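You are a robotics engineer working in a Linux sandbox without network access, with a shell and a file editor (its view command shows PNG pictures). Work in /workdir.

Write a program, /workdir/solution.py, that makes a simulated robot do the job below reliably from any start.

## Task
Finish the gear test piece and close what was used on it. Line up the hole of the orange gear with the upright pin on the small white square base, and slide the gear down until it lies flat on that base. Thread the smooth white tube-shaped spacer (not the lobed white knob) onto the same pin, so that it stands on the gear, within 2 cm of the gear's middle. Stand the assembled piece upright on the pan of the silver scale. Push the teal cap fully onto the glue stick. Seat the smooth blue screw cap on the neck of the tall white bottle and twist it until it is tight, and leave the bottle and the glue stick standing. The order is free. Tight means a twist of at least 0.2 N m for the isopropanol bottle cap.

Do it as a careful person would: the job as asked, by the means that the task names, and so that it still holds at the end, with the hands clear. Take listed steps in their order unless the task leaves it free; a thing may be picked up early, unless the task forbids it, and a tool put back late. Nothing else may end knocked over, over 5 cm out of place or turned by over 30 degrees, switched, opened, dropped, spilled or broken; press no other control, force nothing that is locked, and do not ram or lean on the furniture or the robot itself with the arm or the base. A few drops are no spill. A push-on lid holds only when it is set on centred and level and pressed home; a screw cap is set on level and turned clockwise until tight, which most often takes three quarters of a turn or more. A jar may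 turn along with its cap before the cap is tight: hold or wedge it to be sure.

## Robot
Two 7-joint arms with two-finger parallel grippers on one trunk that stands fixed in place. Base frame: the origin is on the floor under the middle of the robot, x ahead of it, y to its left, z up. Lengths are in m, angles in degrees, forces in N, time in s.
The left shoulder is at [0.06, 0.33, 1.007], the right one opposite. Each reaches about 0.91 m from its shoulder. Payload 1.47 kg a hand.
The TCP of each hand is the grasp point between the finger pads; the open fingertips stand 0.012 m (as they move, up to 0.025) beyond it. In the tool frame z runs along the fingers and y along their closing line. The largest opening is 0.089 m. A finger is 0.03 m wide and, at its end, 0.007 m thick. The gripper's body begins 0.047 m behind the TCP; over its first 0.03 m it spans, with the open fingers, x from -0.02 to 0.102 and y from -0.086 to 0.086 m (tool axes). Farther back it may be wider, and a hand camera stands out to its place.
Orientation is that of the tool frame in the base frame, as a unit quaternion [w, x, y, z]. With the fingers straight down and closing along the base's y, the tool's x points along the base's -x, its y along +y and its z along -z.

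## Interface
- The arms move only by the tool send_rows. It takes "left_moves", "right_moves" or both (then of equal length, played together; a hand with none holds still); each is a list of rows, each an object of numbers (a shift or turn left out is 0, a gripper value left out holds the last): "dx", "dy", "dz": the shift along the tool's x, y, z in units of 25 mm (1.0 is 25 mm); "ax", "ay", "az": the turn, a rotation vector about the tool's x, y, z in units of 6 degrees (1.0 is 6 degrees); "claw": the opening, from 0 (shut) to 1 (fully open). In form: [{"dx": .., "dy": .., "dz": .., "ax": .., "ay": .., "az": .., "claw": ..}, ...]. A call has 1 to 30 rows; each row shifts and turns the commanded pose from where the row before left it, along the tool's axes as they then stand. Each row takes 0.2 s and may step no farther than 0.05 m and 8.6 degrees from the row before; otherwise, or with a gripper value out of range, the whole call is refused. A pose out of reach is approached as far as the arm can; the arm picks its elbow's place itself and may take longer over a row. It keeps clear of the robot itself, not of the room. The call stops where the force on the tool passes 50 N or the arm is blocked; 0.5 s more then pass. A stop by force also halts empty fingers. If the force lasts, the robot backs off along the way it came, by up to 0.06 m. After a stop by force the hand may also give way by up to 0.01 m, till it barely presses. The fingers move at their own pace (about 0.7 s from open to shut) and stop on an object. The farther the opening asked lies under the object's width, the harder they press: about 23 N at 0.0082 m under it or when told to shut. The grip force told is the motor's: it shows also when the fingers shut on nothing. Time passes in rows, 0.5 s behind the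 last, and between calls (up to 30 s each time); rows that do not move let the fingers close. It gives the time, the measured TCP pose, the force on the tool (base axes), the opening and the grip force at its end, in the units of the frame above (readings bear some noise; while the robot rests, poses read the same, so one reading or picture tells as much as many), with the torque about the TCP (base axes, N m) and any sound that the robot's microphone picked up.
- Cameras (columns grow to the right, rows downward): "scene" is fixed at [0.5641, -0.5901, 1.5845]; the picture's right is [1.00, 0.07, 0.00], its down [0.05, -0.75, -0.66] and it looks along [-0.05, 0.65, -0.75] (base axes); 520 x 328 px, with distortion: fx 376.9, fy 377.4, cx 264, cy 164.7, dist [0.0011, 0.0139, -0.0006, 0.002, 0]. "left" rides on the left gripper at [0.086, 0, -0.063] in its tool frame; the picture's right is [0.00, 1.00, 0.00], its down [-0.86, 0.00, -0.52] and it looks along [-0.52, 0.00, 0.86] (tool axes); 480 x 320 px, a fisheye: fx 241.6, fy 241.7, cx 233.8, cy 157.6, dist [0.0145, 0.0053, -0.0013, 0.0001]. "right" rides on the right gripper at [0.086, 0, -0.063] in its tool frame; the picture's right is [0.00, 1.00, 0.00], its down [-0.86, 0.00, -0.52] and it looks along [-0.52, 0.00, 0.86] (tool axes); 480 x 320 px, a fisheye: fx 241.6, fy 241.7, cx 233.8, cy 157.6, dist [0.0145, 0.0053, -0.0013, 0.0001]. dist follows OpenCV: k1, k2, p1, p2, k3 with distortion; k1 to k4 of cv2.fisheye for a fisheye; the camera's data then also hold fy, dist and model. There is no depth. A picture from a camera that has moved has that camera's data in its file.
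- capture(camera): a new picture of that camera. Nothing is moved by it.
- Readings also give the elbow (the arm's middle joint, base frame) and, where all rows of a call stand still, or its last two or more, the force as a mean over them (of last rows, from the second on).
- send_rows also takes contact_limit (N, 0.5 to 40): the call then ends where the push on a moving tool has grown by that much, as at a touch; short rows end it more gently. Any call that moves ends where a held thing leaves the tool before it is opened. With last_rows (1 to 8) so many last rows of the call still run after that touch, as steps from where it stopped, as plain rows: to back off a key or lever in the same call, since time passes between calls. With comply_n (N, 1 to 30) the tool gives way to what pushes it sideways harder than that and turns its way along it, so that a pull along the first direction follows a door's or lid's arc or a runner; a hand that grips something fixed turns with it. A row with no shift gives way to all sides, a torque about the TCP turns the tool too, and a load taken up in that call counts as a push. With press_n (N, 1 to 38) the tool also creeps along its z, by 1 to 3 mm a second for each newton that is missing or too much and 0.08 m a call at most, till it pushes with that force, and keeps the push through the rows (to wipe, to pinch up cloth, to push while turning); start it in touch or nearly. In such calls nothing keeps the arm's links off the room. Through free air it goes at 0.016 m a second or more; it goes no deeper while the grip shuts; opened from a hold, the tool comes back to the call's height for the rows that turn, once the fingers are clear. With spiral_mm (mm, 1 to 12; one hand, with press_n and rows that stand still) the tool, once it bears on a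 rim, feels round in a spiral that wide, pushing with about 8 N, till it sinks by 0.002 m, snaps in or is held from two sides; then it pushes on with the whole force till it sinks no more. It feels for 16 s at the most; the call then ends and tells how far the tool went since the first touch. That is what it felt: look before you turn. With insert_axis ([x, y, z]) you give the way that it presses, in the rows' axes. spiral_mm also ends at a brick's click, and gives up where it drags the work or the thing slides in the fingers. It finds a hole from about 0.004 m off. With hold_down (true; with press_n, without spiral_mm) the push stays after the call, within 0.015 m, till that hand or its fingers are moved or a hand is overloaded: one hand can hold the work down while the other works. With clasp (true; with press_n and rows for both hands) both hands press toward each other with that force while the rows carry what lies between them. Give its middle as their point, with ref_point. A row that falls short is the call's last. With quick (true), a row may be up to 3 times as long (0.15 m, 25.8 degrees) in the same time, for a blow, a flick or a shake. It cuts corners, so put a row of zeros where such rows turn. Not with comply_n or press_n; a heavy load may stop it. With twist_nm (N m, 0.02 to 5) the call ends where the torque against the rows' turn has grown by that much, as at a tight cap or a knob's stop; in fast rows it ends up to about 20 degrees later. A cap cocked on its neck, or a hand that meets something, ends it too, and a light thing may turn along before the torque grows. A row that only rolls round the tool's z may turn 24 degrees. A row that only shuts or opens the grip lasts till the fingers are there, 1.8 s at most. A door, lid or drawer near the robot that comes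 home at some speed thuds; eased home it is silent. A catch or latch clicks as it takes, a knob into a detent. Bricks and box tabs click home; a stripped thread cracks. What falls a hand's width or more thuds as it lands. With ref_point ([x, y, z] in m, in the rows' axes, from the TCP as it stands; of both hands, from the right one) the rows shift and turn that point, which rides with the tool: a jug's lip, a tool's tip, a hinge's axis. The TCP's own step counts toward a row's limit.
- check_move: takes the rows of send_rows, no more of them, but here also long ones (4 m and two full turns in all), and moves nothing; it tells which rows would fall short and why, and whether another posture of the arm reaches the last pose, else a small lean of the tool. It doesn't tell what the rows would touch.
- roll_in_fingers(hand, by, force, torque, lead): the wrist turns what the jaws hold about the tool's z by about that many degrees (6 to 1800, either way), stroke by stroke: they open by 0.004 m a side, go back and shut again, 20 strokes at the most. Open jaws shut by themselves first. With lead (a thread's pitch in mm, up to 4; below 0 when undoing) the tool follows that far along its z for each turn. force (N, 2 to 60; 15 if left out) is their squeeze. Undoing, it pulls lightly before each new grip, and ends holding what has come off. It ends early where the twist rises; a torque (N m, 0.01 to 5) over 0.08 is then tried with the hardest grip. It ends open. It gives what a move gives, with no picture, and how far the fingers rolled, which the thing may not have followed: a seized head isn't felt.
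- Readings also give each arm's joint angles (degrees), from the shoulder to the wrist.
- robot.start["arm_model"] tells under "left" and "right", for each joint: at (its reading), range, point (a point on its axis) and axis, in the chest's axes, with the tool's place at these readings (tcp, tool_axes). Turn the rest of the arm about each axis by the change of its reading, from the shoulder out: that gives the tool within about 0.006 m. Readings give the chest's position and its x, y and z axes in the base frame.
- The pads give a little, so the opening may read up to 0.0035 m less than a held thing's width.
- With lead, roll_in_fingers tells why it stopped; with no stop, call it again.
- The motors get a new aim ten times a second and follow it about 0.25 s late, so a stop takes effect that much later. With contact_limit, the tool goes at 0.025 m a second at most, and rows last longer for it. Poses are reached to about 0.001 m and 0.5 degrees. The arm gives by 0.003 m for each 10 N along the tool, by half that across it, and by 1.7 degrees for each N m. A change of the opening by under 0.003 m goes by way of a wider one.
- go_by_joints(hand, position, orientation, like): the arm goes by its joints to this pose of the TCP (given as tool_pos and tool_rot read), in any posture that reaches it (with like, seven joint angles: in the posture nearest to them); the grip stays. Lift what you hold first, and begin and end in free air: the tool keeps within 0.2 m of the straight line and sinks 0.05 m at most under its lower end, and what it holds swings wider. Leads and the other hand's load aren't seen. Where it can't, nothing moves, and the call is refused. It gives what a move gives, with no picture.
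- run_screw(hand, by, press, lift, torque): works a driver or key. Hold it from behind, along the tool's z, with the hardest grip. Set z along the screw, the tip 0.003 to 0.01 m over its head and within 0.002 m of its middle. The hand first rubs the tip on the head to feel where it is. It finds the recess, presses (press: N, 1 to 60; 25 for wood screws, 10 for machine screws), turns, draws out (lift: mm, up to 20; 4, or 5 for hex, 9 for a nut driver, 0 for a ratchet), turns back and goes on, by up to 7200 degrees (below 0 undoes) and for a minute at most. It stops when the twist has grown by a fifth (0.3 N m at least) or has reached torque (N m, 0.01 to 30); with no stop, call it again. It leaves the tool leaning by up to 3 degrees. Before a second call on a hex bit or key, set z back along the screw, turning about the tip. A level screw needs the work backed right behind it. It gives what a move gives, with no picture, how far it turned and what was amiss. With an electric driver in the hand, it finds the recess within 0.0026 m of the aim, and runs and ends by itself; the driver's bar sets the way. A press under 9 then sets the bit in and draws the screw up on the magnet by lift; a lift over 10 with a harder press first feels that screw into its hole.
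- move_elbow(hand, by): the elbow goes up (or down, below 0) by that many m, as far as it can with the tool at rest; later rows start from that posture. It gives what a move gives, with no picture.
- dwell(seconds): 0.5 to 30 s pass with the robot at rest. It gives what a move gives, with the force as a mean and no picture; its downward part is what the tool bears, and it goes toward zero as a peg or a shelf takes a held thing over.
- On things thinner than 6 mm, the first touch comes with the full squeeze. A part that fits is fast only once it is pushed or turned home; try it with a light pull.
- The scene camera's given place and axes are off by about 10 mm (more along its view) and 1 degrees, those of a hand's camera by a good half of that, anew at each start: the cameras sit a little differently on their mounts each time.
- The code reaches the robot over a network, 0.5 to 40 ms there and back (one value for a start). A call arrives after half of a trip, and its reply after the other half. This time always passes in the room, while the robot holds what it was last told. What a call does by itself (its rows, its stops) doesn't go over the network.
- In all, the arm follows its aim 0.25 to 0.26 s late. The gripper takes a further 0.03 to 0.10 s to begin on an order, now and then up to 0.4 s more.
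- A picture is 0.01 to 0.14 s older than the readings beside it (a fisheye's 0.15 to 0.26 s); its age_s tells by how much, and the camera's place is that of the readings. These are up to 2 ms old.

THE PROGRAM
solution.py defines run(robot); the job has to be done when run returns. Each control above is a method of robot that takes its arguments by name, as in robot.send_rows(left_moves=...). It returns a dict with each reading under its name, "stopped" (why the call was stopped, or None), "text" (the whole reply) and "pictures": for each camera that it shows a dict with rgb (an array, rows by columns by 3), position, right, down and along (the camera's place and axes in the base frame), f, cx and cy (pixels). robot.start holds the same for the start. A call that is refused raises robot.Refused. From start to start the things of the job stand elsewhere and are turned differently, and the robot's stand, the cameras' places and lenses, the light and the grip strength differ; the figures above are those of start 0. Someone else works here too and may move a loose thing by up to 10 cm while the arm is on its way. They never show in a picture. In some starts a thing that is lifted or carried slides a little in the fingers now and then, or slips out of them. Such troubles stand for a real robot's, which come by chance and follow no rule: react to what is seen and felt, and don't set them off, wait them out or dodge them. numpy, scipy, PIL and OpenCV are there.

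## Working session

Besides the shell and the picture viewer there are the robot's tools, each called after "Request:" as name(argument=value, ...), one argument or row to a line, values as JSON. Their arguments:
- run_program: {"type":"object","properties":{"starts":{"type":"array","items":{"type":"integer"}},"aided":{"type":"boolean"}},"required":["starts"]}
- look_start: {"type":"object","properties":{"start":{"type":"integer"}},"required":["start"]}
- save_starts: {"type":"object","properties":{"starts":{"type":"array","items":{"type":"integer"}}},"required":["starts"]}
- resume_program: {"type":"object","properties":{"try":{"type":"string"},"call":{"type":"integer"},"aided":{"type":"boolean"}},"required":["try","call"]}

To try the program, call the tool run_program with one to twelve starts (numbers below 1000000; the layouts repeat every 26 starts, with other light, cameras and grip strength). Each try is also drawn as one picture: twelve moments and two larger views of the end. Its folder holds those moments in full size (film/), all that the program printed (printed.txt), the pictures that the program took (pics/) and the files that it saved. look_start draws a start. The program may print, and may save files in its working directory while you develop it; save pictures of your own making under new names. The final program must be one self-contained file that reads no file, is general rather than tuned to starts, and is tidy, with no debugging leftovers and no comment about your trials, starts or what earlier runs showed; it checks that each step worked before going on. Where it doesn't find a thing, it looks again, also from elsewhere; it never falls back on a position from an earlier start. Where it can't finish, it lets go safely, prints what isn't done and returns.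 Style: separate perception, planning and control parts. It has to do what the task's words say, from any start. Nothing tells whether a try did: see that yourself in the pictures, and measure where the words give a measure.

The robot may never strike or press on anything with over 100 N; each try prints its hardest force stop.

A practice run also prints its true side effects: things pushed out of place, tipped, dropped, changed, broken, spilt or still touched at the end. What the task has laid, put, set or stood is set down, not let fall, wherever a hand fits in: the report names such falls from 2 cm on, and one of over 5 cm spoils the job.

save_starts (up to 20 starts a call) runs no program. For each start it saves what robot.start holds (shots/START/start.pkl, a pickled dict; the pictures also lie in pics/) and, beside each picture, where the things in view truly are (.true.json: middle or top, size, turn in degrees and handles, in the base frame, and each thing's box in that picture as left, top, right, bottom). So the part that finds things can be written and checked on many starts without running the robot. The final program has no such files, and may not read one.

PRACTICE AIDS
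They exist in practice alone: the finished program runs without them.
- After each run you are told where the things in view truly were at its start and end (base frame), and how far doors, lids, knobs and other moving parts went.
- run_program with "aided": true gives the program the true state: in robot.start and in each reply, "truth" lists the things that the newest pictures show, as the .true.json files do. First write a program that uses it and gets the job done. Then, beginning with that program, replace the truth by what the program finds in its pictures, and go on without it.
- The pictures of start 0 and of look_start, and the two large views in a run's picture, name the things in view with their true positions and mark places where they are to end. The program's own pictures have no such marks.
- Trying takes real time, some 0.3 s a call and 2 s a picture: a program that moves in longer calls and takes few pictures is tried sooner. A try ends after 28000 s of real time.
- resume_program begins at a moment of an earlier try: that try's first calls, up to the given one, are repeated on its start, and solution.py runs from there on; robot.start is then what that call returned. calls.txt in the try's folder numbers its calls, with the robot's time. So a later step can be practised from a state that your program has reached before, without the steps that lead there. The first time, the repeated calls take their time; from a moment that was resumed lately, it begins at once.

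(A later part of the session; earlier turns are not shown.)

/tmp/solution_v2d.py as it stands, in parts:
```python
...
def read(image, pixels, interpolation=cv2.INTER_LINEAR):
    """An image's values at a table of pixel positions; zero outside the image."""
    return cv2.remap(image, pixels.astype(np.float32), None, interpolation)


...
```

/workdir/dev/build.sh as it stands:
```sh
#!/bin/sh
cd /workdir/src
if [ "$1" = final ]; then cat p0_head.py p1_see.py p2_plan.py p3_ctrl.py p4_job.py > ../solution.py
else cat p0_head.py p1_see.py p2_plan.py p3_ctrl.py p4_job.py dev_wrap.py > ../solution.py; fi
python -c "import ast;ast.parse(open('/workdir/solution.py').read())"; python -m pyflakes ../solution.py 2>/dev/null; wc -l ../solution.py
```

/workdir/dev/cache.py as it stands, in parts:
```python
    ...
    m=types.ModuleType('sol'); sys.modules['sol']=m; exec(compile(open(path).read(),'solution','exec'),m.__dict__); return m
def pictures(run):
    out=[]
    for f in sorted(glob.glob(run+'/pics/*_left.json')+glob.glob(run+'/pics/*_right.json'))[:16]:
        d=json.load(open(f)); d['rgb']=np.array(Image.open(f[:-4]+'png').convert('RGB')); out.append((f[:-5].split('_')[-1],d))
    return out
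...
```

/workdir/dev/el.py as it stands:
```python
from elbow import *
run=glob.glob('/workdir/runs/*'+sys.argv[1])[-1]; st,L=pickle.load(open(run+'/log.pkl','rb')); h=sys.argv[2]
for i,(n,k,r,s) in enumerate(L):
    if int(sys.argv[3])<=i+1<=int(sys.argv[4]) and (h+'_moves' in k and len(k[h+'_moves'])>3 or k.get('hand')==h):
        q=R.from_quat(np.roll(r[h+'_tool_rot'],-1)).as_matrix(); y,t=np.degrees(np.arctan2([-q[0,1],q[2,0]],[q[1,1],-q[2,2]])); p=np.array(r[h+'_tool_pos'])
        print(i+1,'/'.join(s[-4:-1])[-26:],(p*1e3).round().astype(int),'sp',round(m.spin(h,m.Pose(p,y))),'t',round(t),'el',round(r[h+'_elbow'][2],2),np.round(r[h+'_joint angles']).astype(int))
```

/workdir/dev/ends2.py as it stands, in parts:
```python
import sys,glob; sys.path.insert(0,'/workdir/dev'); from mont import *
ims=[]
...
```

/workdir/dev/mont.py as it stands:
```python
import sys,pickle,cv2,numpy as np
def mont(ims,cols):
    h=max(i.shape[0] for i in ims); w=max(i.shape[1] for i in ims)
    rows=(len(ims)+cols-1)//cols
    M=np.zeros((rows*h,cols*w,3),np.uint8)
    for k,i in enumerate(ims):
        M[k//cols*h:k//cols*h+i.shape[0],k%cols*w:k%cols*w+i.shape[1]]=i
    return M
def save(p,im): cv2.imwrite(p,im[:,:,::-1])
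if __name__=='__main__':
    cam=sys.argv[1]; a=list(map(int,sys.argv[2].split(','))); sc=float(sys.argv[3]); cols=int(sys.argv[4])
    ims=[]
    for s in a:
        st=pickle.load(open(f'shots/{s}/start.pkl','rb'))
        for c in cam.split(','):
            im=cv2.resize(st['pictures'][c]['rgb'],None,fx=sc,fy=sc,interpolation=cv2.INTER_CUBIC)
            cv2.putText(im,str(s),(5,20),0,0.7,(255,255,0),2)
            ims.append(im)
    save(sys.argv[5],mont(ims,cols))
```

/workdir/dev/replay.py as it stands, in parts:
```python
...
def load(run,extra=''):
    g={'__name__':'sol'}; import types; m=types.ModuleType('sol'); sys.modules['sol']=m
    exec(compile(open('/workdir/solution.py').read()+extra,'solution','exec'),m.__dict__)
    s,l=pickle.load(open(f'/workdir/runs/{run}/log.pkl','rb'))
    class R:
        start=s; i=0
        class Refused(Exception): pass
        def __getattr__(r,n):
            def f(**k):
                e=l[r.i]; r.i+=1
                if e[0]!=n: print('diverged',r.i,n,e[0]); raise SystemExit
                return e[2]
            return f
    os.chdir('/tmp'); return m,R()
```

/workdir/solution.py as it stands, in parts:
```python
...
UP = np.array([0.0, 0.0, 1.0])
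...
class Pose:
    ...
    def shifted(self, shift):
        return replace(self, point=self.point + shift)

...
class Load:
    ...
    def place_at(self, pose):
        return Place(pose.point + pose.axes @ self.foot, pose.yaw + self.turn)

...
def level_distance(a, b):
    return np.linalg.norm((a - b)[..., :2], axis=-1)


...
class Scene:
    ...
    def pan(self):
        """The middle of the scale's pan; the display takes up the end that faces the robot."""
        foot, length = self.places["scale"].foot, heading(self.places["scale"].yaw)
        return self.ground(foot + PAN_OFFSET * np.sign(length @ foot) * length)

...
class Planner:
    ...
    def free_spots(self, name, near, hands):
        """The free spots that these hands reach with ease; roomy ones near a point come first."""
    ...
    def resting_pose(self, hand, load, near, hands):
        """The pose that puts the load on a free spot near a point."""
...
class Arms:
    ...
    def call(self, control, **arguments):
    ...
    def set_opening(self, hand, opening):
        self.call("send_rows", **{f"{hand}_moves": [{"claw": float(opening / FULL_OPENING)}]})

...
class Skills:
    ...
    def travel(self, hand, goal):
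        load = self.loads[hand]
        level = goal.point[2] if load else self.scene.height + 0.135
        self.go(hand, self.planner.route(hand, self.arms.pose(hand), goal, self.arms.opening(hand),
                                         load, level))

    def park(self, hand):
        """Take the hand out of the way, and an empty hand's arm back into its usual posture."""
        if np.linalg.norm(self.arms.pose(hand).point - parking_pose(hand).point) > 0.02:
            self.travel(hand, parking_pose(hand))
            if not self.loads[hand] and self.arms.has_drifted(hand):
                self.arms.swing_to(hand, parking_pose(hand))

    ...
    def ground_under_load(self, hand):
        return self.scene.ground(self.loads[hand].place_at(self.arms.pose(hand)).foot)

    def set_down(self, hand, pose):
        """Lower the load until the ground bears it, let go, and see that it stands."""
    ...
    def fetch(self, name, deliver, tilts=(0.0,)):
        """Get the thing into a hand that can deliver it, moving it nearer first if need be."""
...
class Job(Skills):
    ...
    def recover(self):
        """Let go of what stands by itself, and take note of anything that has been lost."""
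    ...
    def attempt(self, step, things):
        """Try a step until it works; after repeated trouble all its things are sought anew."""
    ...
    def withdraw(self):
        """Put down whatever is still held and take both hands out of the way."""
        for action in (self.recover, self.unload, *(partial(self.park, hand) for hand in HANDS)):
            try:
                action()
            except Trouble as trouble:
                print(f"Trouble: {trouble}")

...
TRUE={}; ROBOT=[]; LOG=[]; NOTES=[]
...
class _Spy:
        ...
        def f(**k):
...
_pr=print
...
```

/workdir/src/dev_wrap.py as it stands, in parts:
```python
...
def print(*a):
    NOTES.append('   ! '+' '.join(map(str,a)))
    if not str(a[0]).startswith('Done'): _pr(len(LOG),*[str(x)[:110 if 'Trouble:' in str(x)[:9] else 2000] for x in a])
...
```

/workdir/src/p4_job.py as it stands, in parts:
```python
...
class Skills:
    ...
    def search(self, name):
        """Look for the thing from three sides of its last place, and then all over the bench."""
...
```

View /workdir/runs/058_start530028/film.png

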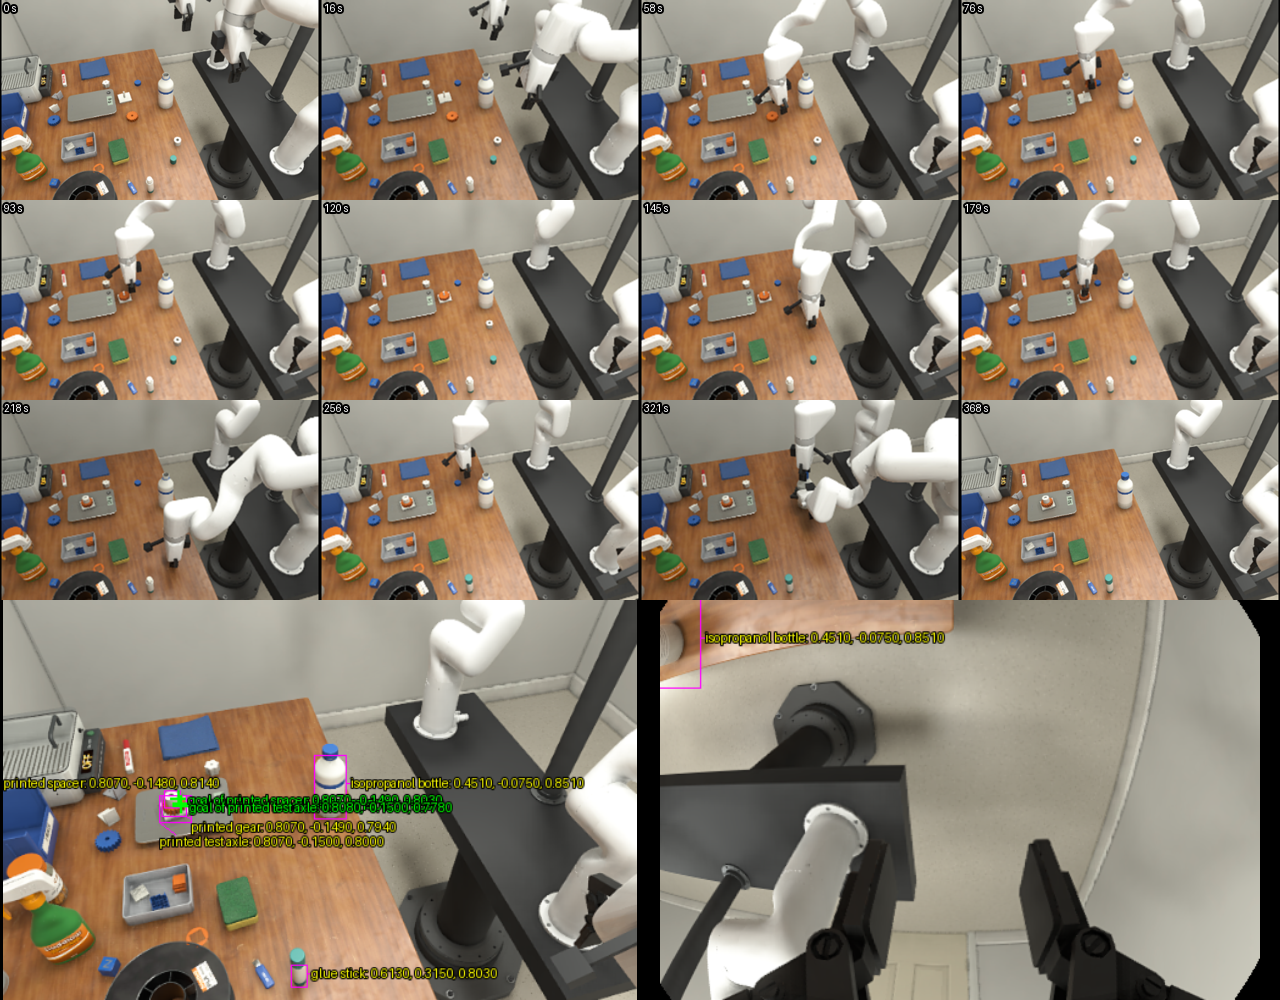

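```bash
cd /workdir && cat dev/cache.py; cat > dev/spc.py <<'E'
import sys,pickle; sys.path.insert(0,'/workdir/dev')
from mont import *
from cache import *
ims=[]
for run,cs in (('058_start530027',(72,75,84,110,113)),('058_start530028',(73,76,85,99,102))):
    s,log=pickle.load(open(f'/workdir/runs/{run}/log.pkl','rb'))
    for c in cs:
        n,k,r,st=log[c-1]
        if n!='capture': print(c,n); continue
        im=r['pictures'][k['camera']]['rgb']
        ims.append((run,c,im))
out=[]
for run,c,im in ims:
    x=cv2.resize(im[110:270,154:314],(400,400),interpolation=cv2.INTER_CUBIC).copy(); cv2.putText(x,f'{run[9:]} {c}',(5,20),0,.6,(255,255,0),2); out.append(x)
save('/tmp/spc.png',mont(out,5))
E
OMP_NUM_THREADS=1 python dev/spc.py
```

```text
import sys,glob,pickle,types,os,json,numpy as np
from PIL import Image
def module(path='/workdir/solution.py'):
    m=types.ModuleType('sol'); sys.modules['sol']=m; exec(compile(open(path).read(),'solution','exec'),m.__dict__); return m
def pictures(run):
    out=[]
    for f in sorted(glob.glob(run+'/pics/*_left.json')+glob.glob(run+'/pics/*_right.json'))[:16]:
        d=json.load(open(f)); d['rgb']=np.array(Image.open(f[:-4]+'png').convert('RGB')); out.append((f[:-5].split('_')[-1],d))
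    return out
def truth(run):
    k=int(run.split('start')[-1])%26; T={}
    for d in glob.glob('/workdir/shots/*'):
        if int(os.path.basename(d))%26==k:
            for f in glob.glob(d+'/pics/*.true.json'):
                t=json.load(open(f))
                for x in (t if isinstance(t,list) else t['things']):
                    if 'centre' in x: T.setdefault(x['name'],np.array(x['centre']))
    return T
def views(m,run):
    c=m.Cameras(); f='/tmp/cal/'+os.path.basename(run)+'.pkl'; P=pictures(run)
    if os.path.exists(f):
        h,c.mounts,c.woods=pickle.load(open(f,'rb')); return h,[c.view(a,p,.089) for a,p in P]
    V=[c.view(a,p,.089) for a,p in P]; h=c.calibrate(V); os.makedirs('/tmp/cal',exist_ok=True); pickle.dump((h,c.mounts,c.woods),open(f,'wb')); return h,V
def runs():
    seen={}
    for d in sorted(glob.glob('/workdir/runs/0[1-9]*_start*'),reverse=True):
        if int(os.path.basename(d)[:3])>=18 and len(glob.glob(d+'/pics/*.png'))>20: seen.setdefault(d.split('start')[-1],d)
    return list(seen.values())
if __name__=='__main__':
    m=module('/tmp/solution_v2a.py')
    for d in runs()[int(sys.argv[1])::2]:
        try: views(m,d)
        except Exception as e: print(d,repr(e))
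```

View /tmp/spc.png

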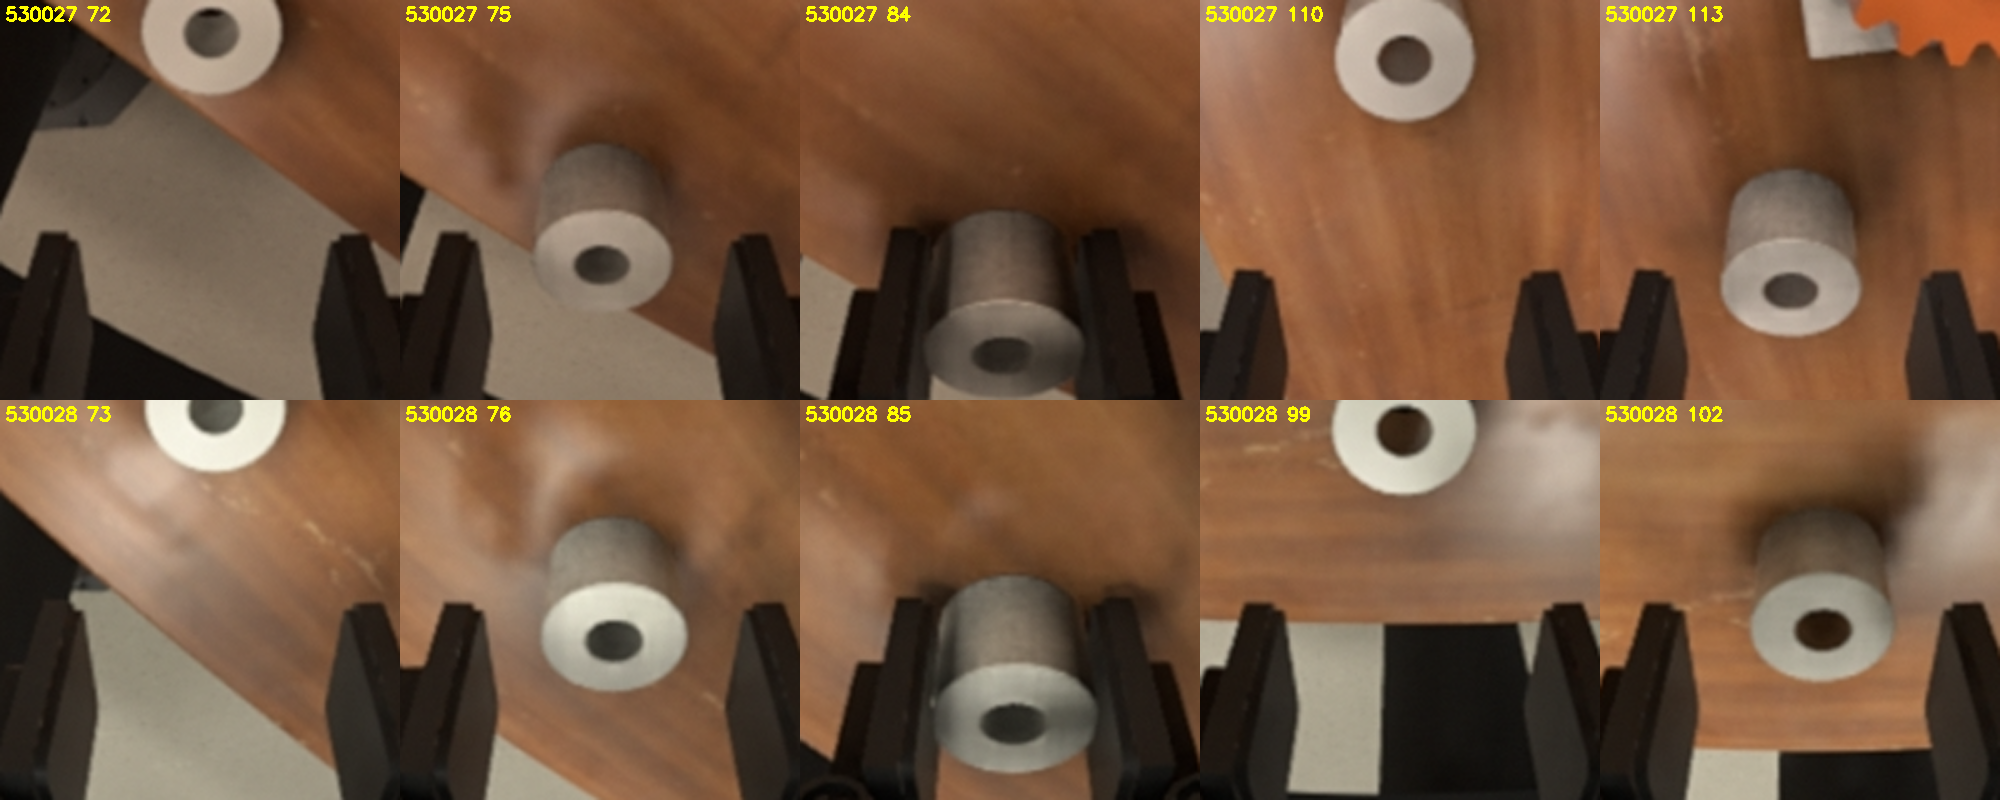

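```bash
cd /workdir/dev && cat > slips.py <<'E'
from cache import *
import re
for d in sorted(glob.glob('/workdir/runs/*/notes.txt')):
    run=os.path.dirname(d)
    if int(os.path.basename(run)[:3])<int(sys.argv[1]): continue
    L=open(d).read().split('\n'); name=None; grip=None
    for i,l in enumerate(L):
        m=re.search(r'# measure (gear|spacer|axle|glue cap|bottle cap|bottle|glue stick) 1 q',l)
        if m: last=m[1]
        if 'shut_on/set_opening' in l and 'w0.0' in l and '/rise' not in l:
            name=last; grip=np.array(eval(re.search(r't[\d.]+ (\[[^\]]*\])',l)[1]))
        if 'held thing left the tool' in l and l[0]!=' ':
            p=np.array(eval(re.search(r't[\d.]+ (\[[^\]]*\])',l)[1])); out=''
            for x in L[i+1:i+60]:
                m=re.search(r'# measure '+name+r' [2-9]\d* q (\S+) \[(.*?)\]',x)
                if m and float(m[1])>.7:
                    q=np.array(m[2].split(),float)/1e3; a=(p-grip)[:2]; n=np.linalg.norm(a); a=a/n; e=q[:2]-p[:2]
                    out=f'stands along {e@a*1e3:.0f} aside {np.cross(np.r_[a,0],np.r_[e,0])[2]*1e3:.0f}'; break
                if '# askew' in x and 'None None' not in x: out=x.strip()[:70]; break
            print(os.path.basename(run),name,'height %.0f'%((p-grip)[2]*1e3),out)
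E
python slips.py 18 2>&1 | sort -k2,3 | cut -c1-130
```

```text
                ~~~~~~~~~~~~~^~~~~
  File "/workdir/dev/slips.py", line 15, in <module>
Traceback (most recent call last):
TypeError: can only concatenate str (not "NoneType") to str
    m=re.search(r'# measure '+name+r' [2-9]\d* q (\S+) \[(.*?)\]',x)
```

```bash
cd /workdir/dev && sed -i "s/if 'held thing left the tool' in l and l\[0\]!=' ':/if 'held thing left the tool' in l and l[0]!=' ' and name:/" slips.py && python slips.py 18 2>&1 | sort -k2,3 | cut -c1-130; cat tumble.sh
```

```text
044_start1139 axle height 103 # askew spacer None ([0.591, -0.012, 0.777], 103, 117.0)
044_start1144 axle height 32 stands along -60 aside -2
057_start530016 axle height 53 stands along -0 aside -11
057_start530017 axle height 34 stands along 4 aside 2
058_start530033 gear height 80 stands along -45 aside -1
058_start530033 glue cap height 122 stands along -9 aside 0
058_start530027 spacer height 80 stands along 10 aside -65
058_start530028 spacer height 79 stands along -110 aside -56
#!/bin/bash
cd /workdir; dev/build.sh; echo "FAULTS=($1,); DROP=$2" >> solution.py; cat /tmp/inj4.py >> solution.py; python -m py_compile solution.py
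```

```bash
cd /workdir && dev/build.sh final >/dev/null && cp solution.py /tmp/solution_v2e.py && cat > /tmp/probe_carry.py <<'E'

VARIANTS=[(0.08,0.0),(0.015,0.0),(0.08,0.0270)]
def _probe(self):
    self.attempt(self.survey,()); rng=np.random.default_rng(); count=[0]*len(VARIANTS)
    def true():
        self.arms.call('dwell',seconds=1.0); self.arms.call('capture',camera='scene'); t=TRUE['spacer']; return np.array(t['centre']),t.get('tilt')
    for k in range(14):
        v=int(rng.integers(len(VARIANTS))); height,ask=VARIANTS[v]
        def step():
            hand=self.fetch('spacer',lambda h,l:True)
            if ask: self.arms.set_opening(hand,ask)
            before=TRUE['spacer'].get('tilt'); here=self.ground_under_load(hand)
            spots=self.planner.free_spots('spacer',here,[hand]); spots=spots[(spots[:,0]>here[0]-.04)&(np.abs(spots[:,1])<.25)]
            far=spots[np.argmin(np.abs(level_distance(spots,here)-.2)+np.abs(spots[:,0]-self.scene.pan()[0]+.24))]
            pose=self.planner.resting_pose(hand,self.loads[hand],far,[hand]); count[v]+=1; F=self.arms.readings[hand+'_finger_force']
            try: self.travel(hand,pose.shifted(UP*height))
            except Trouble as e:
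                p=self.arms.pose(hand); f=self.loads[hand].place_at(p).foot; self.recover(); self.park(hand); c,t=true()
                _pr('SLIP',VARIANTS[v],'F',F,'h %.0f'%((f[2]-self.scene.height)*1e3),'tilt',before,'->',t,'off',((c-f)@p.axes*1e3).round()[:2],str(e)[-0:][:0]); raise
            self.set_down(hand,pose)
        if not self.attempt(step,('spacer',)): break
    _pr('carries',count); self.withdraw()
Job.run=_probe
def print(*a): NOTES.append('   ! '+' '.join(map(str,a)))
def note(*a,loud=False): NOTES.append('   # '+' '.join(map(str,a)))
E
dev/build.sh && cat /tmp/probe_carry.py >> solution.py && python -m py_compile solution.py
```

```text
2052 ../solution.py
```

Request:
run_program(
  starts=[530027,530028,530033,530016,530017,530005],
  aided=true,
)

```text
start 530027: the program ran to its end; ended at 691 s after 453 calls; force stops 0; side effects: none; picture: runs/059_start530027/film.png
truly, at the start (base frame, m): printed gear middle [0.532, 0.328, 0.768], turned 103.0 degrees; test axle foot top [0.462, 0.15, 0.767], turned 178.0 degrees; printed spacer middle [0.369, -0.029, 0.772], turned -120.0 degrees; printed test axle middle [0.462, 0.15, 0.782], turned 178.0 degrees; kitchen scale pan top [0.758, -0.1, 0.778], turned -90.0 degrees; glue stick middle [0.543, 0.024, 0.803], turned -130.0 degrees; isopropanol bottle middle [0.406, -0.249, 0.851], turned -146.0 degrees; glue stick cap middle [0.45, 0.28, 0.774], turned -90.0 degrees; isopropanol bottle cap middle [0.5, -0.2, 0.768], turned -90.0 degrees; sponge middle [0.65, 0.19, 0.776]; usb stick middle [0.625, 0.34, 0.764], turned -70.0 degrees
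truly, at the end (base frame, m): printed gear middle [0.532, 0.328, 0.768], turned 103.0 degrees; test axle foot top [0.462, 0.15, 0.767], turned 178.0 degrees; printed spacer middle [0.539, 0.129, 0.772], turned -139.0 degrees; printed test axle middle [0.462, 0.15, 0.782], turned 178.0 degrees; kitchen scale pan top [0.758, -0.1, 0.778], turned -90.0 degrees; glue stick middle [0.543, 0.024, 0.803], turned -130.0 degrees; isopropanol bottle middle [0.406, -0.249, 0.851], turned -146.0 degrees; glue stick cap middle [0.45, 0.28, 0.774], turned -90.0 degrees
truly, parts that move: kitchen scale tare button slides from 0 (shut) to 2 (open) mm: -0 at the start, -0 to -0 on the way, -0 at the end
SLIP (0.015, 0.0) F 29.1 h 33 tilt 0 -> 0 off [-40. -11.] 
SLIP (0.08, 0.027) F 3.8 h 80 tilt 0 -> 0 off [-0. -1.] 
SLIP (0.015, 0.0) F 28.0 h 18 tilt 0 -> 0 off [  3. -14.] 
carries [1, 12, 4]

start 530028: the program ran to its end; ended at 581 s after 412 calls; force stops 0; side effects: none; picture: runs/059_start530028/film.png
truly, at the start (base frame, m): printed gear middle [0.616, -0.031, 0.768], turned -146.0 degrees; test axle foot top [0.632, -0.164, 0.767], turned -176.0 degrees; printed spacer middle [0.459, 0.153, 0.772], turned -39.0 degrees; printed test axle middle [0.632, -0.164, 0.782], turned -176.0 degrees; kitchen scale pan top [0.808, -0.15, 0.778], turned -90.0 degrees; glue stick middle [0.611, 0.316, 0.803], turned 26.0 degrees; isopropanol bottle middle [0.447, -0.075, 0.851], turned 45.0 degrees; glue stick cap middle [0.5, 0.23, 0.774], turned -90.0 degrees; isopropanol bottle cap middle [0.55, -0.25, 0.768], turned -90.0 degrees
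truly, at the end (base frame, m): printed gear middle [0.616, -0.031, 0.768], turned -146.0 degrees; test axle foot top [0.632, -0.164, 0.767], turned -176.0 degrees; printed spacer middle [0.581, -0.091, 0.772], turned -4.0 degrees; printed test axle middle [0.632, -0.164, 0.782], turned -176.0 degrees; kitchen scale pan top [0.808, -0.15, 0.778], turned -90.0 degrees; glue stick middle [0.611, 0.316, 0.803], turned 26.0 degrees; isopropanol bottle middle [0.447, -0.075, 0.851], turned 45.0 degrees
truly, parts that move: kitchen scale tare button slides from 0 (shut) to 2 (open) mm: -0 at the start, -0 to -0 on the way, -0 at the end
SLIP (0.015, 0.0) F 27.9 h 21 tilt 0 -> 0 off [-27.  15.] 
carries [9, 5, 3]

start 530033: the program ran to its end; ended at 429 s after 348 calls; force stops 0; side effects: none; picture: runs/059_start530033/film.png
truly, at the start (base frame, m): printed gear middle [0.45, 0.057, 0.768], turned 75.0 degrees; test axle foot top [0.556, -0.045, 0.767], turned 68.0 degrees; printed spacer middle [0.406, 0.191, 0.772], turned 102.0 degrees; printed test axle middle [0.556, -0.045, 0.782], turned 68.0 degrees; kitchen scale pan top [0.758, -0.1, 0.778], turned -90.0 degrees; glue stick middle [0.552, 0.18, 0.803], turned 54.0 degrees; isopropanol bottle middle [0.587, -0.303, 0.851], turned 85.0 degrees; isopropanol bottle cap middle [0.5, -0.2, 0.768], turned -90.0 degrees; glue stick cap middle [0.45, 0.28, 0.774], turned -90.0 degrees; kitchen scale tare button middle [0.654, -0.155, 0.779], slid to -0.0 (shut 0.0, open 0.002); sponge middle [0.65, 0.19, 0.776]
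truly, at the end (base frame, m): printed gear middle [0.45, 0.057, 0.768], turned 75.0 degrees; test axle foot top [0.556, -0.045, 0.767], turned 68.0 degrees; printed spacer middle [0.449, 0.201, 0.772], turned 5.0 degrees; printed test axle middle [0.556, -0.045, 0.782], turned 68.0 degrees; kitchen scale pan top [0.758, -0.1, 0.778], turned -90.0 degrees; glue stick middle [0.552, 0.18, 0.803], turned 54.0 degrees; isopropanol bottle middle [0.587, -0.303, 0.851], turned 85.0 degrees; glue stick cap middle [0.45, 0.28, 0.774], turned -90.0 degrees
truly, parts that move: kitchen scale tare button slides from 0 (shut) to 2 (open) mm: -0 at the start, -0 to -0 on the way, -0 at the end
carries [4, 8, 2]

start 530016: the program ran to its end; ended at 829 s after 555 calls; force stops 0; side effects: bin spacer white tipped; picture: runs/059_start530016/film.png
truly, at the start (base frame, m): printed gear middle [0.314, 0.218, 0.768], turned 77.0 degrees; test axle foot top [0.369, -0.002, 0.767], turned 164.0 degrees; printed spacer middle [0.375, -0.147, 0.772], turned -66.0 degrees; printed test axle middle [0.369, -0.002, 0.782], turned 164.0 degrees; kitchen scale pan top [0.708, -0.1, 0.778], turned -90.0 degrees; glue stick middle [0.465, 0.281, 0.803], turned 130.0 degrees; isopropanol bottle middle [0.505, 0.074, 0.851], turned 135.0 degrees; glue stick cap middle [0.4, 0.28, 0.774], turned -90.0 degrees; sponge middle [0.6, 0.19, 0.776]; isopropanol bottle cap middle [0.45, -0.2, 0.768], turned -90.0 degrees; usb stick middle [0.575, 0.34, 0.764], turned -70.0 degrees; kitchen scale tare button middle [0.604, -0.155, 0.779], slid to -0.0 (shut 0.0, open 0.002); peeled brim middle [0.685, 0.235, 0.76], turned -162.0 degrees; printed knob middle [0.61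, -0.23, 0.772], turned 12.0 degrees; slipped failed print middle [0.71, 0.112, 0.774], turned -90.0 degrees
truly, at the end (base frame, m): printed gear middle [0.314, 0.218, 0.768], turned 77.0 degrees; test axle foot top [0.369, -0.002, 0.767], turned 164.0 degrees; printed spacer middle [0.431, -0.058, 0.772], turned 151.0 degrees; printed test axle middle [0.369, -0.002, 0.782], turned 164.0 degrees; kitchen scale pan top [0.708, -0.1, 0.778], turned -90.0 degrees; glue stick middle [0.465, 0.281, 0.803], turned 130.0 degrees; isopropanol bottle middle [0.505, 0.074, 0.851], turned 135.0 degrees; sanding block middle [0.585, 0.52, 0.775], turned -95.0 degrees; glue stick cap middle [0.4, 0.28, 0.774], turned -90.0 degrees
truly, parts that move: kitchen scale tare button slides from 0 (shut) to 2 (open) mm: -0 at the start, -0 to -0 on the way, -0 at the end; top pedestal drawer slides from 0 (shut) to 455 (open) mm: 0 at the start, 0 to 0 on the way, 0 at the end
SLIP (0.08, 0.027) F 2.8 h 78 tilt 0 -> 0 off [ -7. -58.] 
SLIP (0.08, 0.027) F 5.9 h 79 tilt 0 -> 0 off [1. 5.] 
SLIP (0.08, 0.027) F 4.7 h 80 tilt 0 -> 0 off [ 17. -59.] 
SLIP (0.08, 0.027) F 5.2 h 77 tilt 0 -> 180 off [  4. -52.] 
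SLIP (0.015, 0.0) F 20.9 h 84 tilt 180 -> 179 off [-595.  321.] 
SLIP (0.08, 0.027) F 3.5 h 79 tilt 180 -> 180 off [5. 7.] 
carries [8, 4, 10]

start 530017: the program ran to its end; ended at 650 s after 484 calls; force stops 0; side effects: none; picture: runs/059_start530017/film.png
truly, at the start (base frame, m): printed gear middle [0.497, 0.416, 0.768], turned 60.0 degrees; test axle foot top [0.503, 0.179, 0.767], turned 168.0 degrees; printed spacer middle [0.601, 0.244, 0.772], turned -96.0 degrees; printed test axle middle [0.503, 0.179, 0.782], turned 168.0 degrees; kitchen scale pan top [0.808, -0.05, 0.778], turned -90.0 degrees; glue stick middle [0.416, 0.241, 0.803], turned 43.0 degrees; isopropanol bottle middle [0.519, -0.059, 0.851], turned 49.0 degrees; glue stick cap middle [0.5, 0.33, 0.774], turned -90.0 degrees; isopropanol bottle cap middle [0.55, -0.15, 0.768], turned -90.0 degrees; usb stick middle [0.675, 0.39, 0.764], turned -70.0 degrees; sponge middle [0.7, 0.24, 0.776]; kitchen scale tare button middle [0.704, -0.105, 0.779], slid to -0.0 (shut 0.0, open 0.002)
truly, at the end (base frame, m): printed gear middle [0.497, 0.416, 0.768], turned 60.0 degrees; test axle foot top [0.503, 0.179, 0.767], turned 168.0 degrees; printed spacer middle [0.48, -0.208, 0.772], turned 80.0 degrees; printed test axle middle [0.503, 0.179, 0.782], turned 168.0 degrees; kitchen scale pan top [0.808, -0.05, 0.778], turned -90.0 degrees; glue stick middle [0.416, 0.241, 0.803], turned 43.0 degrees; isopropanol bottle middle [0.519, -0.059, 0.851], turned 49.0 degrees; glue stick cap middle [0.5, 0.33, 0.774], turned -90.0 degrees
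truly, parts that move: kitchen scale tare button slides from 0 (shut) to 2 (open) mm: -0 at the start, -0 to -0 on the way, -0 at the end
SLIP (0.08, 0.027) F 11.3 h 81 tilt 0 -> 0 off [ 41. -21.] 
SLIP (0.08, 0.027) F 6.2 h 81 tilt 0 -> 0 off [ 57. -27.] 
SLIP (0.08, 0.0) F 27.1 h 81 tilt 0 -> 0 off [ -8. -59.] 
carries [4, 7, 9]

start 530005: the program ran to its end; ended at 1099 s after 721 calls; force stops 0; side effects: none; picture: runs/059_start530005/film.png
truly, at the start (base frame, m): printed gear middle [0.484, 0.293, 0.768], turned 81.0 degrees; test axle foot top [0.599, 0.287, 0.767], turned 14.0 degrees; printed spacer middle [0.621, 0.157, 0.772], turned -154.0 degrees; printed test axle middle [0.599, 0.287, 0.782], turned 14.0 degrees; kitchen scale pan top [0.808, -0.15, 0.778], turned -90.0 degrees; glue stick middle [0.626, 0.061, 0.803], turned 91.0 degrees; isopropanol bottle middle [0.584, -0.364, 0.851], turned 103.0 degrees; glue stick cap middle [0.5, 0.23, 0.774], turned -90.0 degrees; isopropanol bottle cap middle [0.55, -0.25, 0.768], turned -90.0 degrees
truly, at the end (base frame, m): printed gear middle [0.484, 0.293, 0.768], turned 81.0 degrees; test axle foot top [0.599, 0.287, 0.767], turned 14.0 degrees; printed spacer middle [0.579, -0.029, 0.772], turned -174.0 degrees; printed test axle middle [0.599, 0.287, 0.782], turned 14.0 degrees; kitchen scale pan top [0.808, -0.15, 0.778], turned -90.0 degrees; glue stick middle [0.626, 0.061, 0.803], turned 91.0 degrees; isopropanol bottle middle [0.584, -0.364, 0.851], turned 103.0 degrees
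truly, parts that move: kitchen scale tare button slides from 0 (shut) to 2 (open) mm: -0 at the start, -0 to -0 on the way, -0 at the end
SLIP (0.08, 0.027) F 7.1 h 79 tilt 0 -> 0 off [-51. -40.] 
SLIP (0.08, 0.027) F 4.5 h 82 tilt 0 -> 90 off [-57.   2.] 
SLIP (0.08, 0.0) F 27.5 h 80 tilt 179 -> 90 off [-42.  63.] 
SLIP (0.015, 0.0) F 27.9 h 35 tilt 0 -> 90 off [-39.  75.] 
SLIP (0.015, 0.0) F 28.0 h 36 tilt 0 -> 0 off [ 68. -40.] 
SLIP (0.015, 0.0) F 28.1 h 36 tilt 0 -> 0 off [ 67. -39.] 
SLIP (0.015, 0.0) F 27.7 h 18 tilt 0 -> 0 off [-18. -39.] 
SLIP (0.08, 0.0) F 28.3 h 81 tilt 0 -> 0 off [ 59. -34.] 
SLIP (0.015, 0.0) F 27.7 h 37 tilt 0 -> 0 off [-36.  63.] 
carries [7, 12, 6]
```

```bash
cd /workdir && grep -n "Trouble" runs/059_start530016/notes.txt | cut -c1-140; grep -n -B7 -A6 "Trouble" runs/059_start530016/notes.txt | grep -v capture | cut -c1-190 | awk '/fell short|cannot|stopped: st/ {print}' | head -20; sed -n '/^class Bench/,/^def \|^class Scene/p' src/p1_see.py | head -90
```

```text
191:   ! Trouble: the move was stopped: stopped in row 18 (left hand): the held thing left the tool; the commanded pose is now the measured 
212:   ! Trouble: the spacer slipped from the fingers
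242:   ! Trouble: the spacer slipped from the fingers
316:   ! Trouble: the move was stopped: stopped in row 17 (left hand): the held thing left the tool; the commanded pose is now the measured 
343:   ! Trouble: the spacer slipped from the fingers
417:   ! Trouble: the right hand fell short of its aim
441:   ! Trouble: the spacer slipped from the fingers
469:   ! Trouble: the spacer slipped from the fingers
191:   ! Trouble: the move was stopped: stopped in row 18 (left hand): the held thing left the tool; the commanded pose is now the measured one
316:   ! Trouble: the move was stopped: stopped in row 17 (left hand): the held thing left the tool; the commanded pose is now the measured one
417:   ! Trouble: the right hand fell short of its aim
class Bench:
    """The bench top: its outline and where clutter lies on it."""

    def __init__(self, scene, views):
        self.grid = level_grid(MAP_CELL, scene.height)
        wood = (cv2.blur(colour_map(views, "wood", self.grid), (3, 3)) > 0.4).astype(np.uint8)
        patches, _ = ndimage.label(cv2.morphologyEx(wood, cv2.MORPH_OPEN, np.ones((7, 7))))
        largest = patches == 1 + np.argmax(np.bincount(patches.ravel())[1:])
        outline = cv2.convexHull(cv2.findNonZero(largest.astype(np.uint8)))
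        top = cv2.fillConvexPoly(np.zeros_like(wood), outline, 1)
        clutter = cv2.erode(top, np.ones((9, 9))) > wood
        for name in scene.places:
            clutter &= scene.beside(name, self.grid) > 0.006 + 0.3 * SHAPES[name].height
        clutter = cv2.morphologyEx(clutter.astype(np.uint8), cv2.MORPH_OPEN, np.ones((4, 4)))
        self.from_edge = ndimage.distance_transform_edt(top) * MAP_CELL
        self.from_clutter = ndimage.distance_transform_edt(clutter == 0) * MAP_CELL

    def cell(self, points):
        cells = np.round((points - self.grid[0, 0])[..., :2] / MAP_CELL).astype(int)
        return tuple(np.moveaxis(np.clip(cells, 0, np.array(self.from_edge.shape) - 1), -1, 0))

    def clutter_distance(self, points):
        return self.from_clutter[self.cell(points)]

    def is_under(self, point):
        return self.from_edge[self.cell(point)] > 0.01

    def spots(self, margin):
        """Points of the top that lie at least this far from its edge."""
        return self.grid[::4, ::4][self.from_edge[::4, ::4] > margin].astype(float)


@dataclass(frozen=True)
class Edge:
    """A closed anticlockwise outline; the mix of red, green and blue is higher inside it."""
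    points: np.ndarray
    mix: tuple
    faces: tuple = ALL_ROUND


@dataclass(frozen=True)
class Look:
    """A thing's looks: rings (colour, height, inner radius, outer radius, weight) and edges.

    The edges repeat after a turn by the period, which is 0 for a round thing.
    """
    rings: tuple
    edges: tuple
    period: float = 0.0
    on_any_shade: bool = False
    lean: float = 0.0


def rim(radius, height, mix, faces=ALL_ROUND, count=40):
```

```bash
cd /workdir && sed -n '/^class Scene/,/^class Bench/p' src/p1_see.py | head -130; cat dev/routes.py
```

```text
class Scene:
    """Where the things stand, which of them sit on each other, and which are in a hand."""

    def __init__(self, height):
        self.height = height
        self.bench = None
        self.places = {}
        self.carried = set()
        self.confirmed = {}
        self.refuted = {name: [] for name in SHAPES}

    def top(self, name):
        return self.places[name].foot[2] + SHAPES[name].height

    def middle(self, name):
        return self.places[name].foot + UP * SHAPES[name].height / 2

    def beside(self, name, points):
        """How far the points lie outside the thing's footprint."""
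        place = self.places[name]
        if name not in RECTANGLES:
            return level_distance(points, place.foot) - SHAPES[name].radius
        local = (points - place.foot) @ yaw_turn(place.yaw)
        return np.max(np.abs(local[..., :2]) - np.array(RECTANGLES[name]) / 2, axis=-1)

    def distance(self, name, points):
        """How far the points lie from the thing; the pin counts as wide as the spacer."""
        foot, beside = self.places[name].foot, self.beside(name, points)
        above = points[..., 2] - self.top(name)
        if name != "axle":
            return np.maximum(beside, above)
        return np.minimum(np.maximum(beside, points[..., 2] - foot[2] - BASE_HEIGHT),
                          np.maximum(level_distance(points, foot) - SHAPES["spacer"].radius, above))

    def away_from_scale(self, point):
        """The level direction in which the point lies from the scale's rim."""
        turn = yaw_turn(self.places["scale"].yaw)
        local = ((point - self.places["scale"].foot) @ turn)[:2]
        half = np.array(SCALE_SIDES) / 2 - SCALE_CORNER
        return turn[:, :2] @ unit(local - np.clip(local, -half, half))

    def ground(self, point):
        """The point of the bench, or of the scale's pan, that lies under this one."""
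        on_pan = "scale" in self.places and self.beside("scale", point) < 0
        return np.array([*point[:2], self.top("scale") if on_pan else self.height])

    def pan(self):
        """The middle of the scale's pan; the display takes up the end that faces the robot."""
        foot, length = self.places["scale"].foot, heading(self.places["scale"].yaw)
        return self.ground(foot + PAN_OFFSET * np.sign(length @ foot) * length)

    def seat(self, part):
        carrier, height = SEATS[part]
        return self.places[carrier].foot + UP * height

    def seated(self, part):
        return (part in SEATS and part in self.places and SEATS[part][0] in self.places
                and np.linalg.norm(self.places[part].foot - self.seat(part)) < 0.005)

    def pile(self, name):
        """The thing with all that it sits on or carries, from the bottom up."""
        bottom = SEATS[name][0] if self.seated(name) else name
        return [bottom] + [part for part in SEATS if SEATS[part][0] == bottom and self.seated(part)]

    def move(self, name, place):
        """Note where a thing has been put or seen from close by; its pile goes with it."""
        shift = place.foot - self.places[name].foot
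        for other in self.pile(name):
            self.confirmed[other] = self.places[other].foot + shift
            self.places[other] = replace(self.places[other], foot=self.confirmed[other])
        self.places[name] = place

    def covers(self, name):
        """Solids that hide some of the thing from above."""
        pile = self.pile(name)
        return [solid(part, self.places[part].foot) for part in pile[pile.index(name) + 1:]]

    def locate(self, name, view, covers=()):
        """The thing's place in a view, near where it is thought to be, and the fit's quality."""
        return measure(look_of(name, self.seated(name)), self.places[name].foot, [view], 0.008,
                       [*self.covers(name), *covers])

    def credit(self, name, foot):
        """A find counts less where the thing does not belong or a closer look has shown nothing."""
        doubts = sum(level_distance(foot, refuted) < 0.007 for refuted in self.refuted[name])
        if self.bench and name != "scale" and self.bench.clutter_distance(foot) == 0:
            doubts += 1
        if name not in (*PIECE, "scale") and self.ground(foot)[2] > self.height:
            doubts += 1
        return 0.4 ** doubts

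    def grounds(self, name, near):
        """The (height, area) of each ground on which to seek it, anywhere or near a point."""
        if name == "scale":
            return [(self.height, WORK_AREA)]
        anywhere = near is None
        grounds = [(self.height, WITHIN_REACH if anywhere else area_around(near, SEARCH_RADIUS))]
        if "scale" in self.places and (anywhere or self.beside("scale", near) < SEARCH_RADIUS / 2):
            grounds.append((self.top("scale"), area_around(self.places["scale"].foot, 0.11)))
        return grounds

    def find(self, name, views, near):
        """The thing's likeliest place, loose or seated, or None."""
        lifts = [0.0, SEATS[name][1]] if name in SEATS else [0.0]
        best = (0.1, None)
        for (ground, area), lift in product(self.grounds(name, near), lifts):
            for score, foot in colour_candidates(LOOKS[name], views, ground + lift, area):
                if name != "scale" and abs(self.ground(foot)[2] - ground) > 0.001:
                    continue
                score = min(score, 1.0) * self.credit(name, foot)
                if score > max(best[0], 0.2):
                    place, quality = measure(look_of(name, lift > 0), foot, views,
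                                             0.015 if name == "scale" else 0.005)
                    if quality > LEAST_FIT.get(name, GOOD_FIT) and score * quality > best[0]:
                        best = (score * quality, place)
                if best[0] > 0.7:
                    return best[1]
        return best[1]

    def find_askew(self, name, views, near, attitudes):
        """The part in one of these attitudes, each a lean and a height of its middle, or None."""
        bench, area = self.grounds(name, near)[0]
        shifts, best = shift_grid(0.008, 0.002, *np.eye(3)[:2]), (ASKEW_FIT, None)
        for lean, height in attitudes:
            look = askew_look(name, lean)
            fit = OutlineFit(look, views)
            for score, middle in colour_candidates(look, views, bench + height, area, 5):
                if min(score, 0.7) * self.credit(name, middle) < 0.3:
                    continue
                place, quality = fit.fine(*fit.coarse(middle, shifts), free_height=True)
from cache import *
import copy,time
src=open('/workdir/solution.py').read()
def mod(s):
    open('/tmp/_m.py','w').write(s); return module('/tmp/_m.py')
for label,s in (('now',src),):
    m=mod(s); out=[]; t0=time.time()
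    for k in range(26):
        S=pickle.load(open(f'/tmp/scn/{k}.pkl','rb')); P=m.Planner(S)
        for p in('gear','spacer'): S.places[p]=m.Place(S.seat(p))
        c=P.one_handed('axle',P.weighing,m.TILTS)
        if not c: out.append(f'{k}:reloc'); continue
        g=P.grasp(c[0],'axle',c[1])[0]; L=m.Load.taken('axle',S.places['axle'],g); S.carried=set(m.PIECE)
        goal=P.weighing(c[0],L)[1]; r=P.route(c[0],g,goal,.06,L,goal.point[2])
        ln=sum(m.level_distance(a.point,b.point) for a,b in zip([g]+r,r))
        out.append(f'{k}:{c[0][0]}{c[1]:.0f},{m.level_distance(L.place_at(goal).foot,S.pan())*1e3:.0f},{(r[1].point[2]-goal.point[2])*100:.0f}/{ln*100:.0f}')
    print(label,' '.join(out),round(time.time()-t0))
```

```bash
cd /workdir && sed -n 405,420p runs/059_start530016/notes.txt | cut -c1-200; cd dev; n=$(sed -n 416p ../runs/059_start530016/notes.txt | cut -d' ' -f1); OMP_NUM_THREADS=1 python el.py 059_start530016 right $((n-45)) $((n+8)); python - <<E
import pickle
st,L=pickle.load(open('/workdir/runs/059_start530016/log.pkl','rb')); print(L[$n-1][2]['text'][:700]); print(len(L[$n-1][1]['right_moves']),len(L[$n-2][1].get('right_moves',[])))
E
ls /tmp/scn | wc -l
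```

```text
414 send_rows _probe/attempt/step/fetch/pick/grip/settle/move  | r t619.2 [0.4313, -0.0584, 0.7905] F[0.3, -0.8, 0.4] Tz0.02 w0.0483 j7 -92.5  
415 send_rows _probe/attempt/step/fetch/pick/grip/settle/move  | r t620.1 [0.4318, -0.0592, 0.7904] F[0.0, -0.6, 0.8] Tz0.03 w0.0483 j7 -92.6  
416 send_rows _probe/attempt/step/fetch/pick/grip/settle/move  | r t621.0 [0.4324, -0.0583, 0.7896] F[0.2, -0.5, 0.6] Tz0.0 w0.0483 j7 -92.6  
417 send_rows _probe/attempt/step/fetch/pick/grip/settle/move  | r t621.9 [0.4317, -0.0591, 0.7903] F[1.0, 0.1, -0.4] Tz0.0 w0.0483 j7 -91.7  
418 send_rows _probe/attempt/step/fetch/pick/grip/settle/move  | r t622.8 [0.4324, -0.0583, 0.7902] F[-1.0, 0.3, 0.2] Tz0.0 w0.0483 j7 -92.7  
419 send_rows _probe/attempt/step/fetch/pick/grip/shut_on/set_opening  | r t623.9 [0.4324, -0.0583, 0.7902] F[-0.6, 0.2, 1.1] Tz-0.01 w0.0297 j7 -92.7  
421 capture _probe/attempt/step/fetch/pick/view/picture {'camera': 'right'}
   # in hand spacer first [-1.41  0.92  1.6 ] true [1.41 0.35 0.28]
422 send_rows _probe/attempt/step/travel/go/move  | r t630.1 [0.3847, 0.1246, 0.8745] F[0.0, 0.4, -0.2] Tz-0.01 w0.0297 j7 37.3  
423 send_rows _probe/attempt/step/recover/untangle/rise  | r t631.4 [0.3843, 0.1237, 0.9306] F[0.6, -0.3, -0.1] Tz0.01 w0.0297 j7 35.3  
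424 go_by_joints _probe/attempt/step/recover/untangle/swing_to {'hand': 'right', 'position': [0.31, -0.55, 1.107], 'orientation': [-3.749399456654644e-33, 1.0, -6.123233995736766e-17, -6.1232339957367
426 capture _probe/attempt/step/true {'camera': 'scene'}
   ! Trouble: the right hand fell short of its aim
427 send_rows _probe/attempt/step/travel/go/move  | r t643.7 [0.4014, -0.2487, 0.8062] F[0.2, 0.4, -0.3] Tz0.02 w0.0297 j7 -5.8  
428 send_rows _probe/attempt/step/set_down/go/move  | r t644.9 [0.4, -0.2482, 0.8013] F[0.0, 0.2, -0.7] Tz-0.03 w0.0297 j7 -5.7  
429 send_rows _probe/attempt/step/set_down/descend/feel_towards {'contact_limit': 4.0} | r t646.5 [0.3979, -0.2494, 0.7903] F[0.5, -1.0, -0.1] Tz-0.01 w0.0297 j7 -6.0  stopped in row 6 (right hand): t
407 approach/travel/go [463 -75 841] sp 308 t 0 el 1.25 [ 146  -32 -109  123  -39   53 -100]
410 pick/grip/go [435 -56 814] sp 304 t 0 el 1.24 [ 150  -33 -111  126  -42   49  -94]
413 pick/grip/descend [433 -60 791] sp 304 t 0 el 1.24 [ 153  -34 -116  128  -45   45  -93]
422 step/travel/go [385 125 874] sp 181 t 0 el 1.12 [175 -66 -92  99 -67  84  37]
423 step/recover/untangle [384 124 931] sp 181 t 1 el 1.15 [175 -60 -90  96 -61  87  35]
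424 step/recover/untangle [ 310 -550 1107] sp 222 t 0 el 1.28 [ -2 -32 -28 119 -15  90 -26]
427 step/travel/go [ 401 -249  806] sp 187 t 0 el 1.3 [ 19  -5  -6 153  -1  31  -6]
429 step/set_down/descend [ 398 -249  790] sp 187 t 0 el 1.3 [ 19  -2  -6 154  -1  28  -6]
taken
26Traceback (most recent call last):
  File "<stdin>", line 2, in <module>
KeyError: 'right_moves'
```

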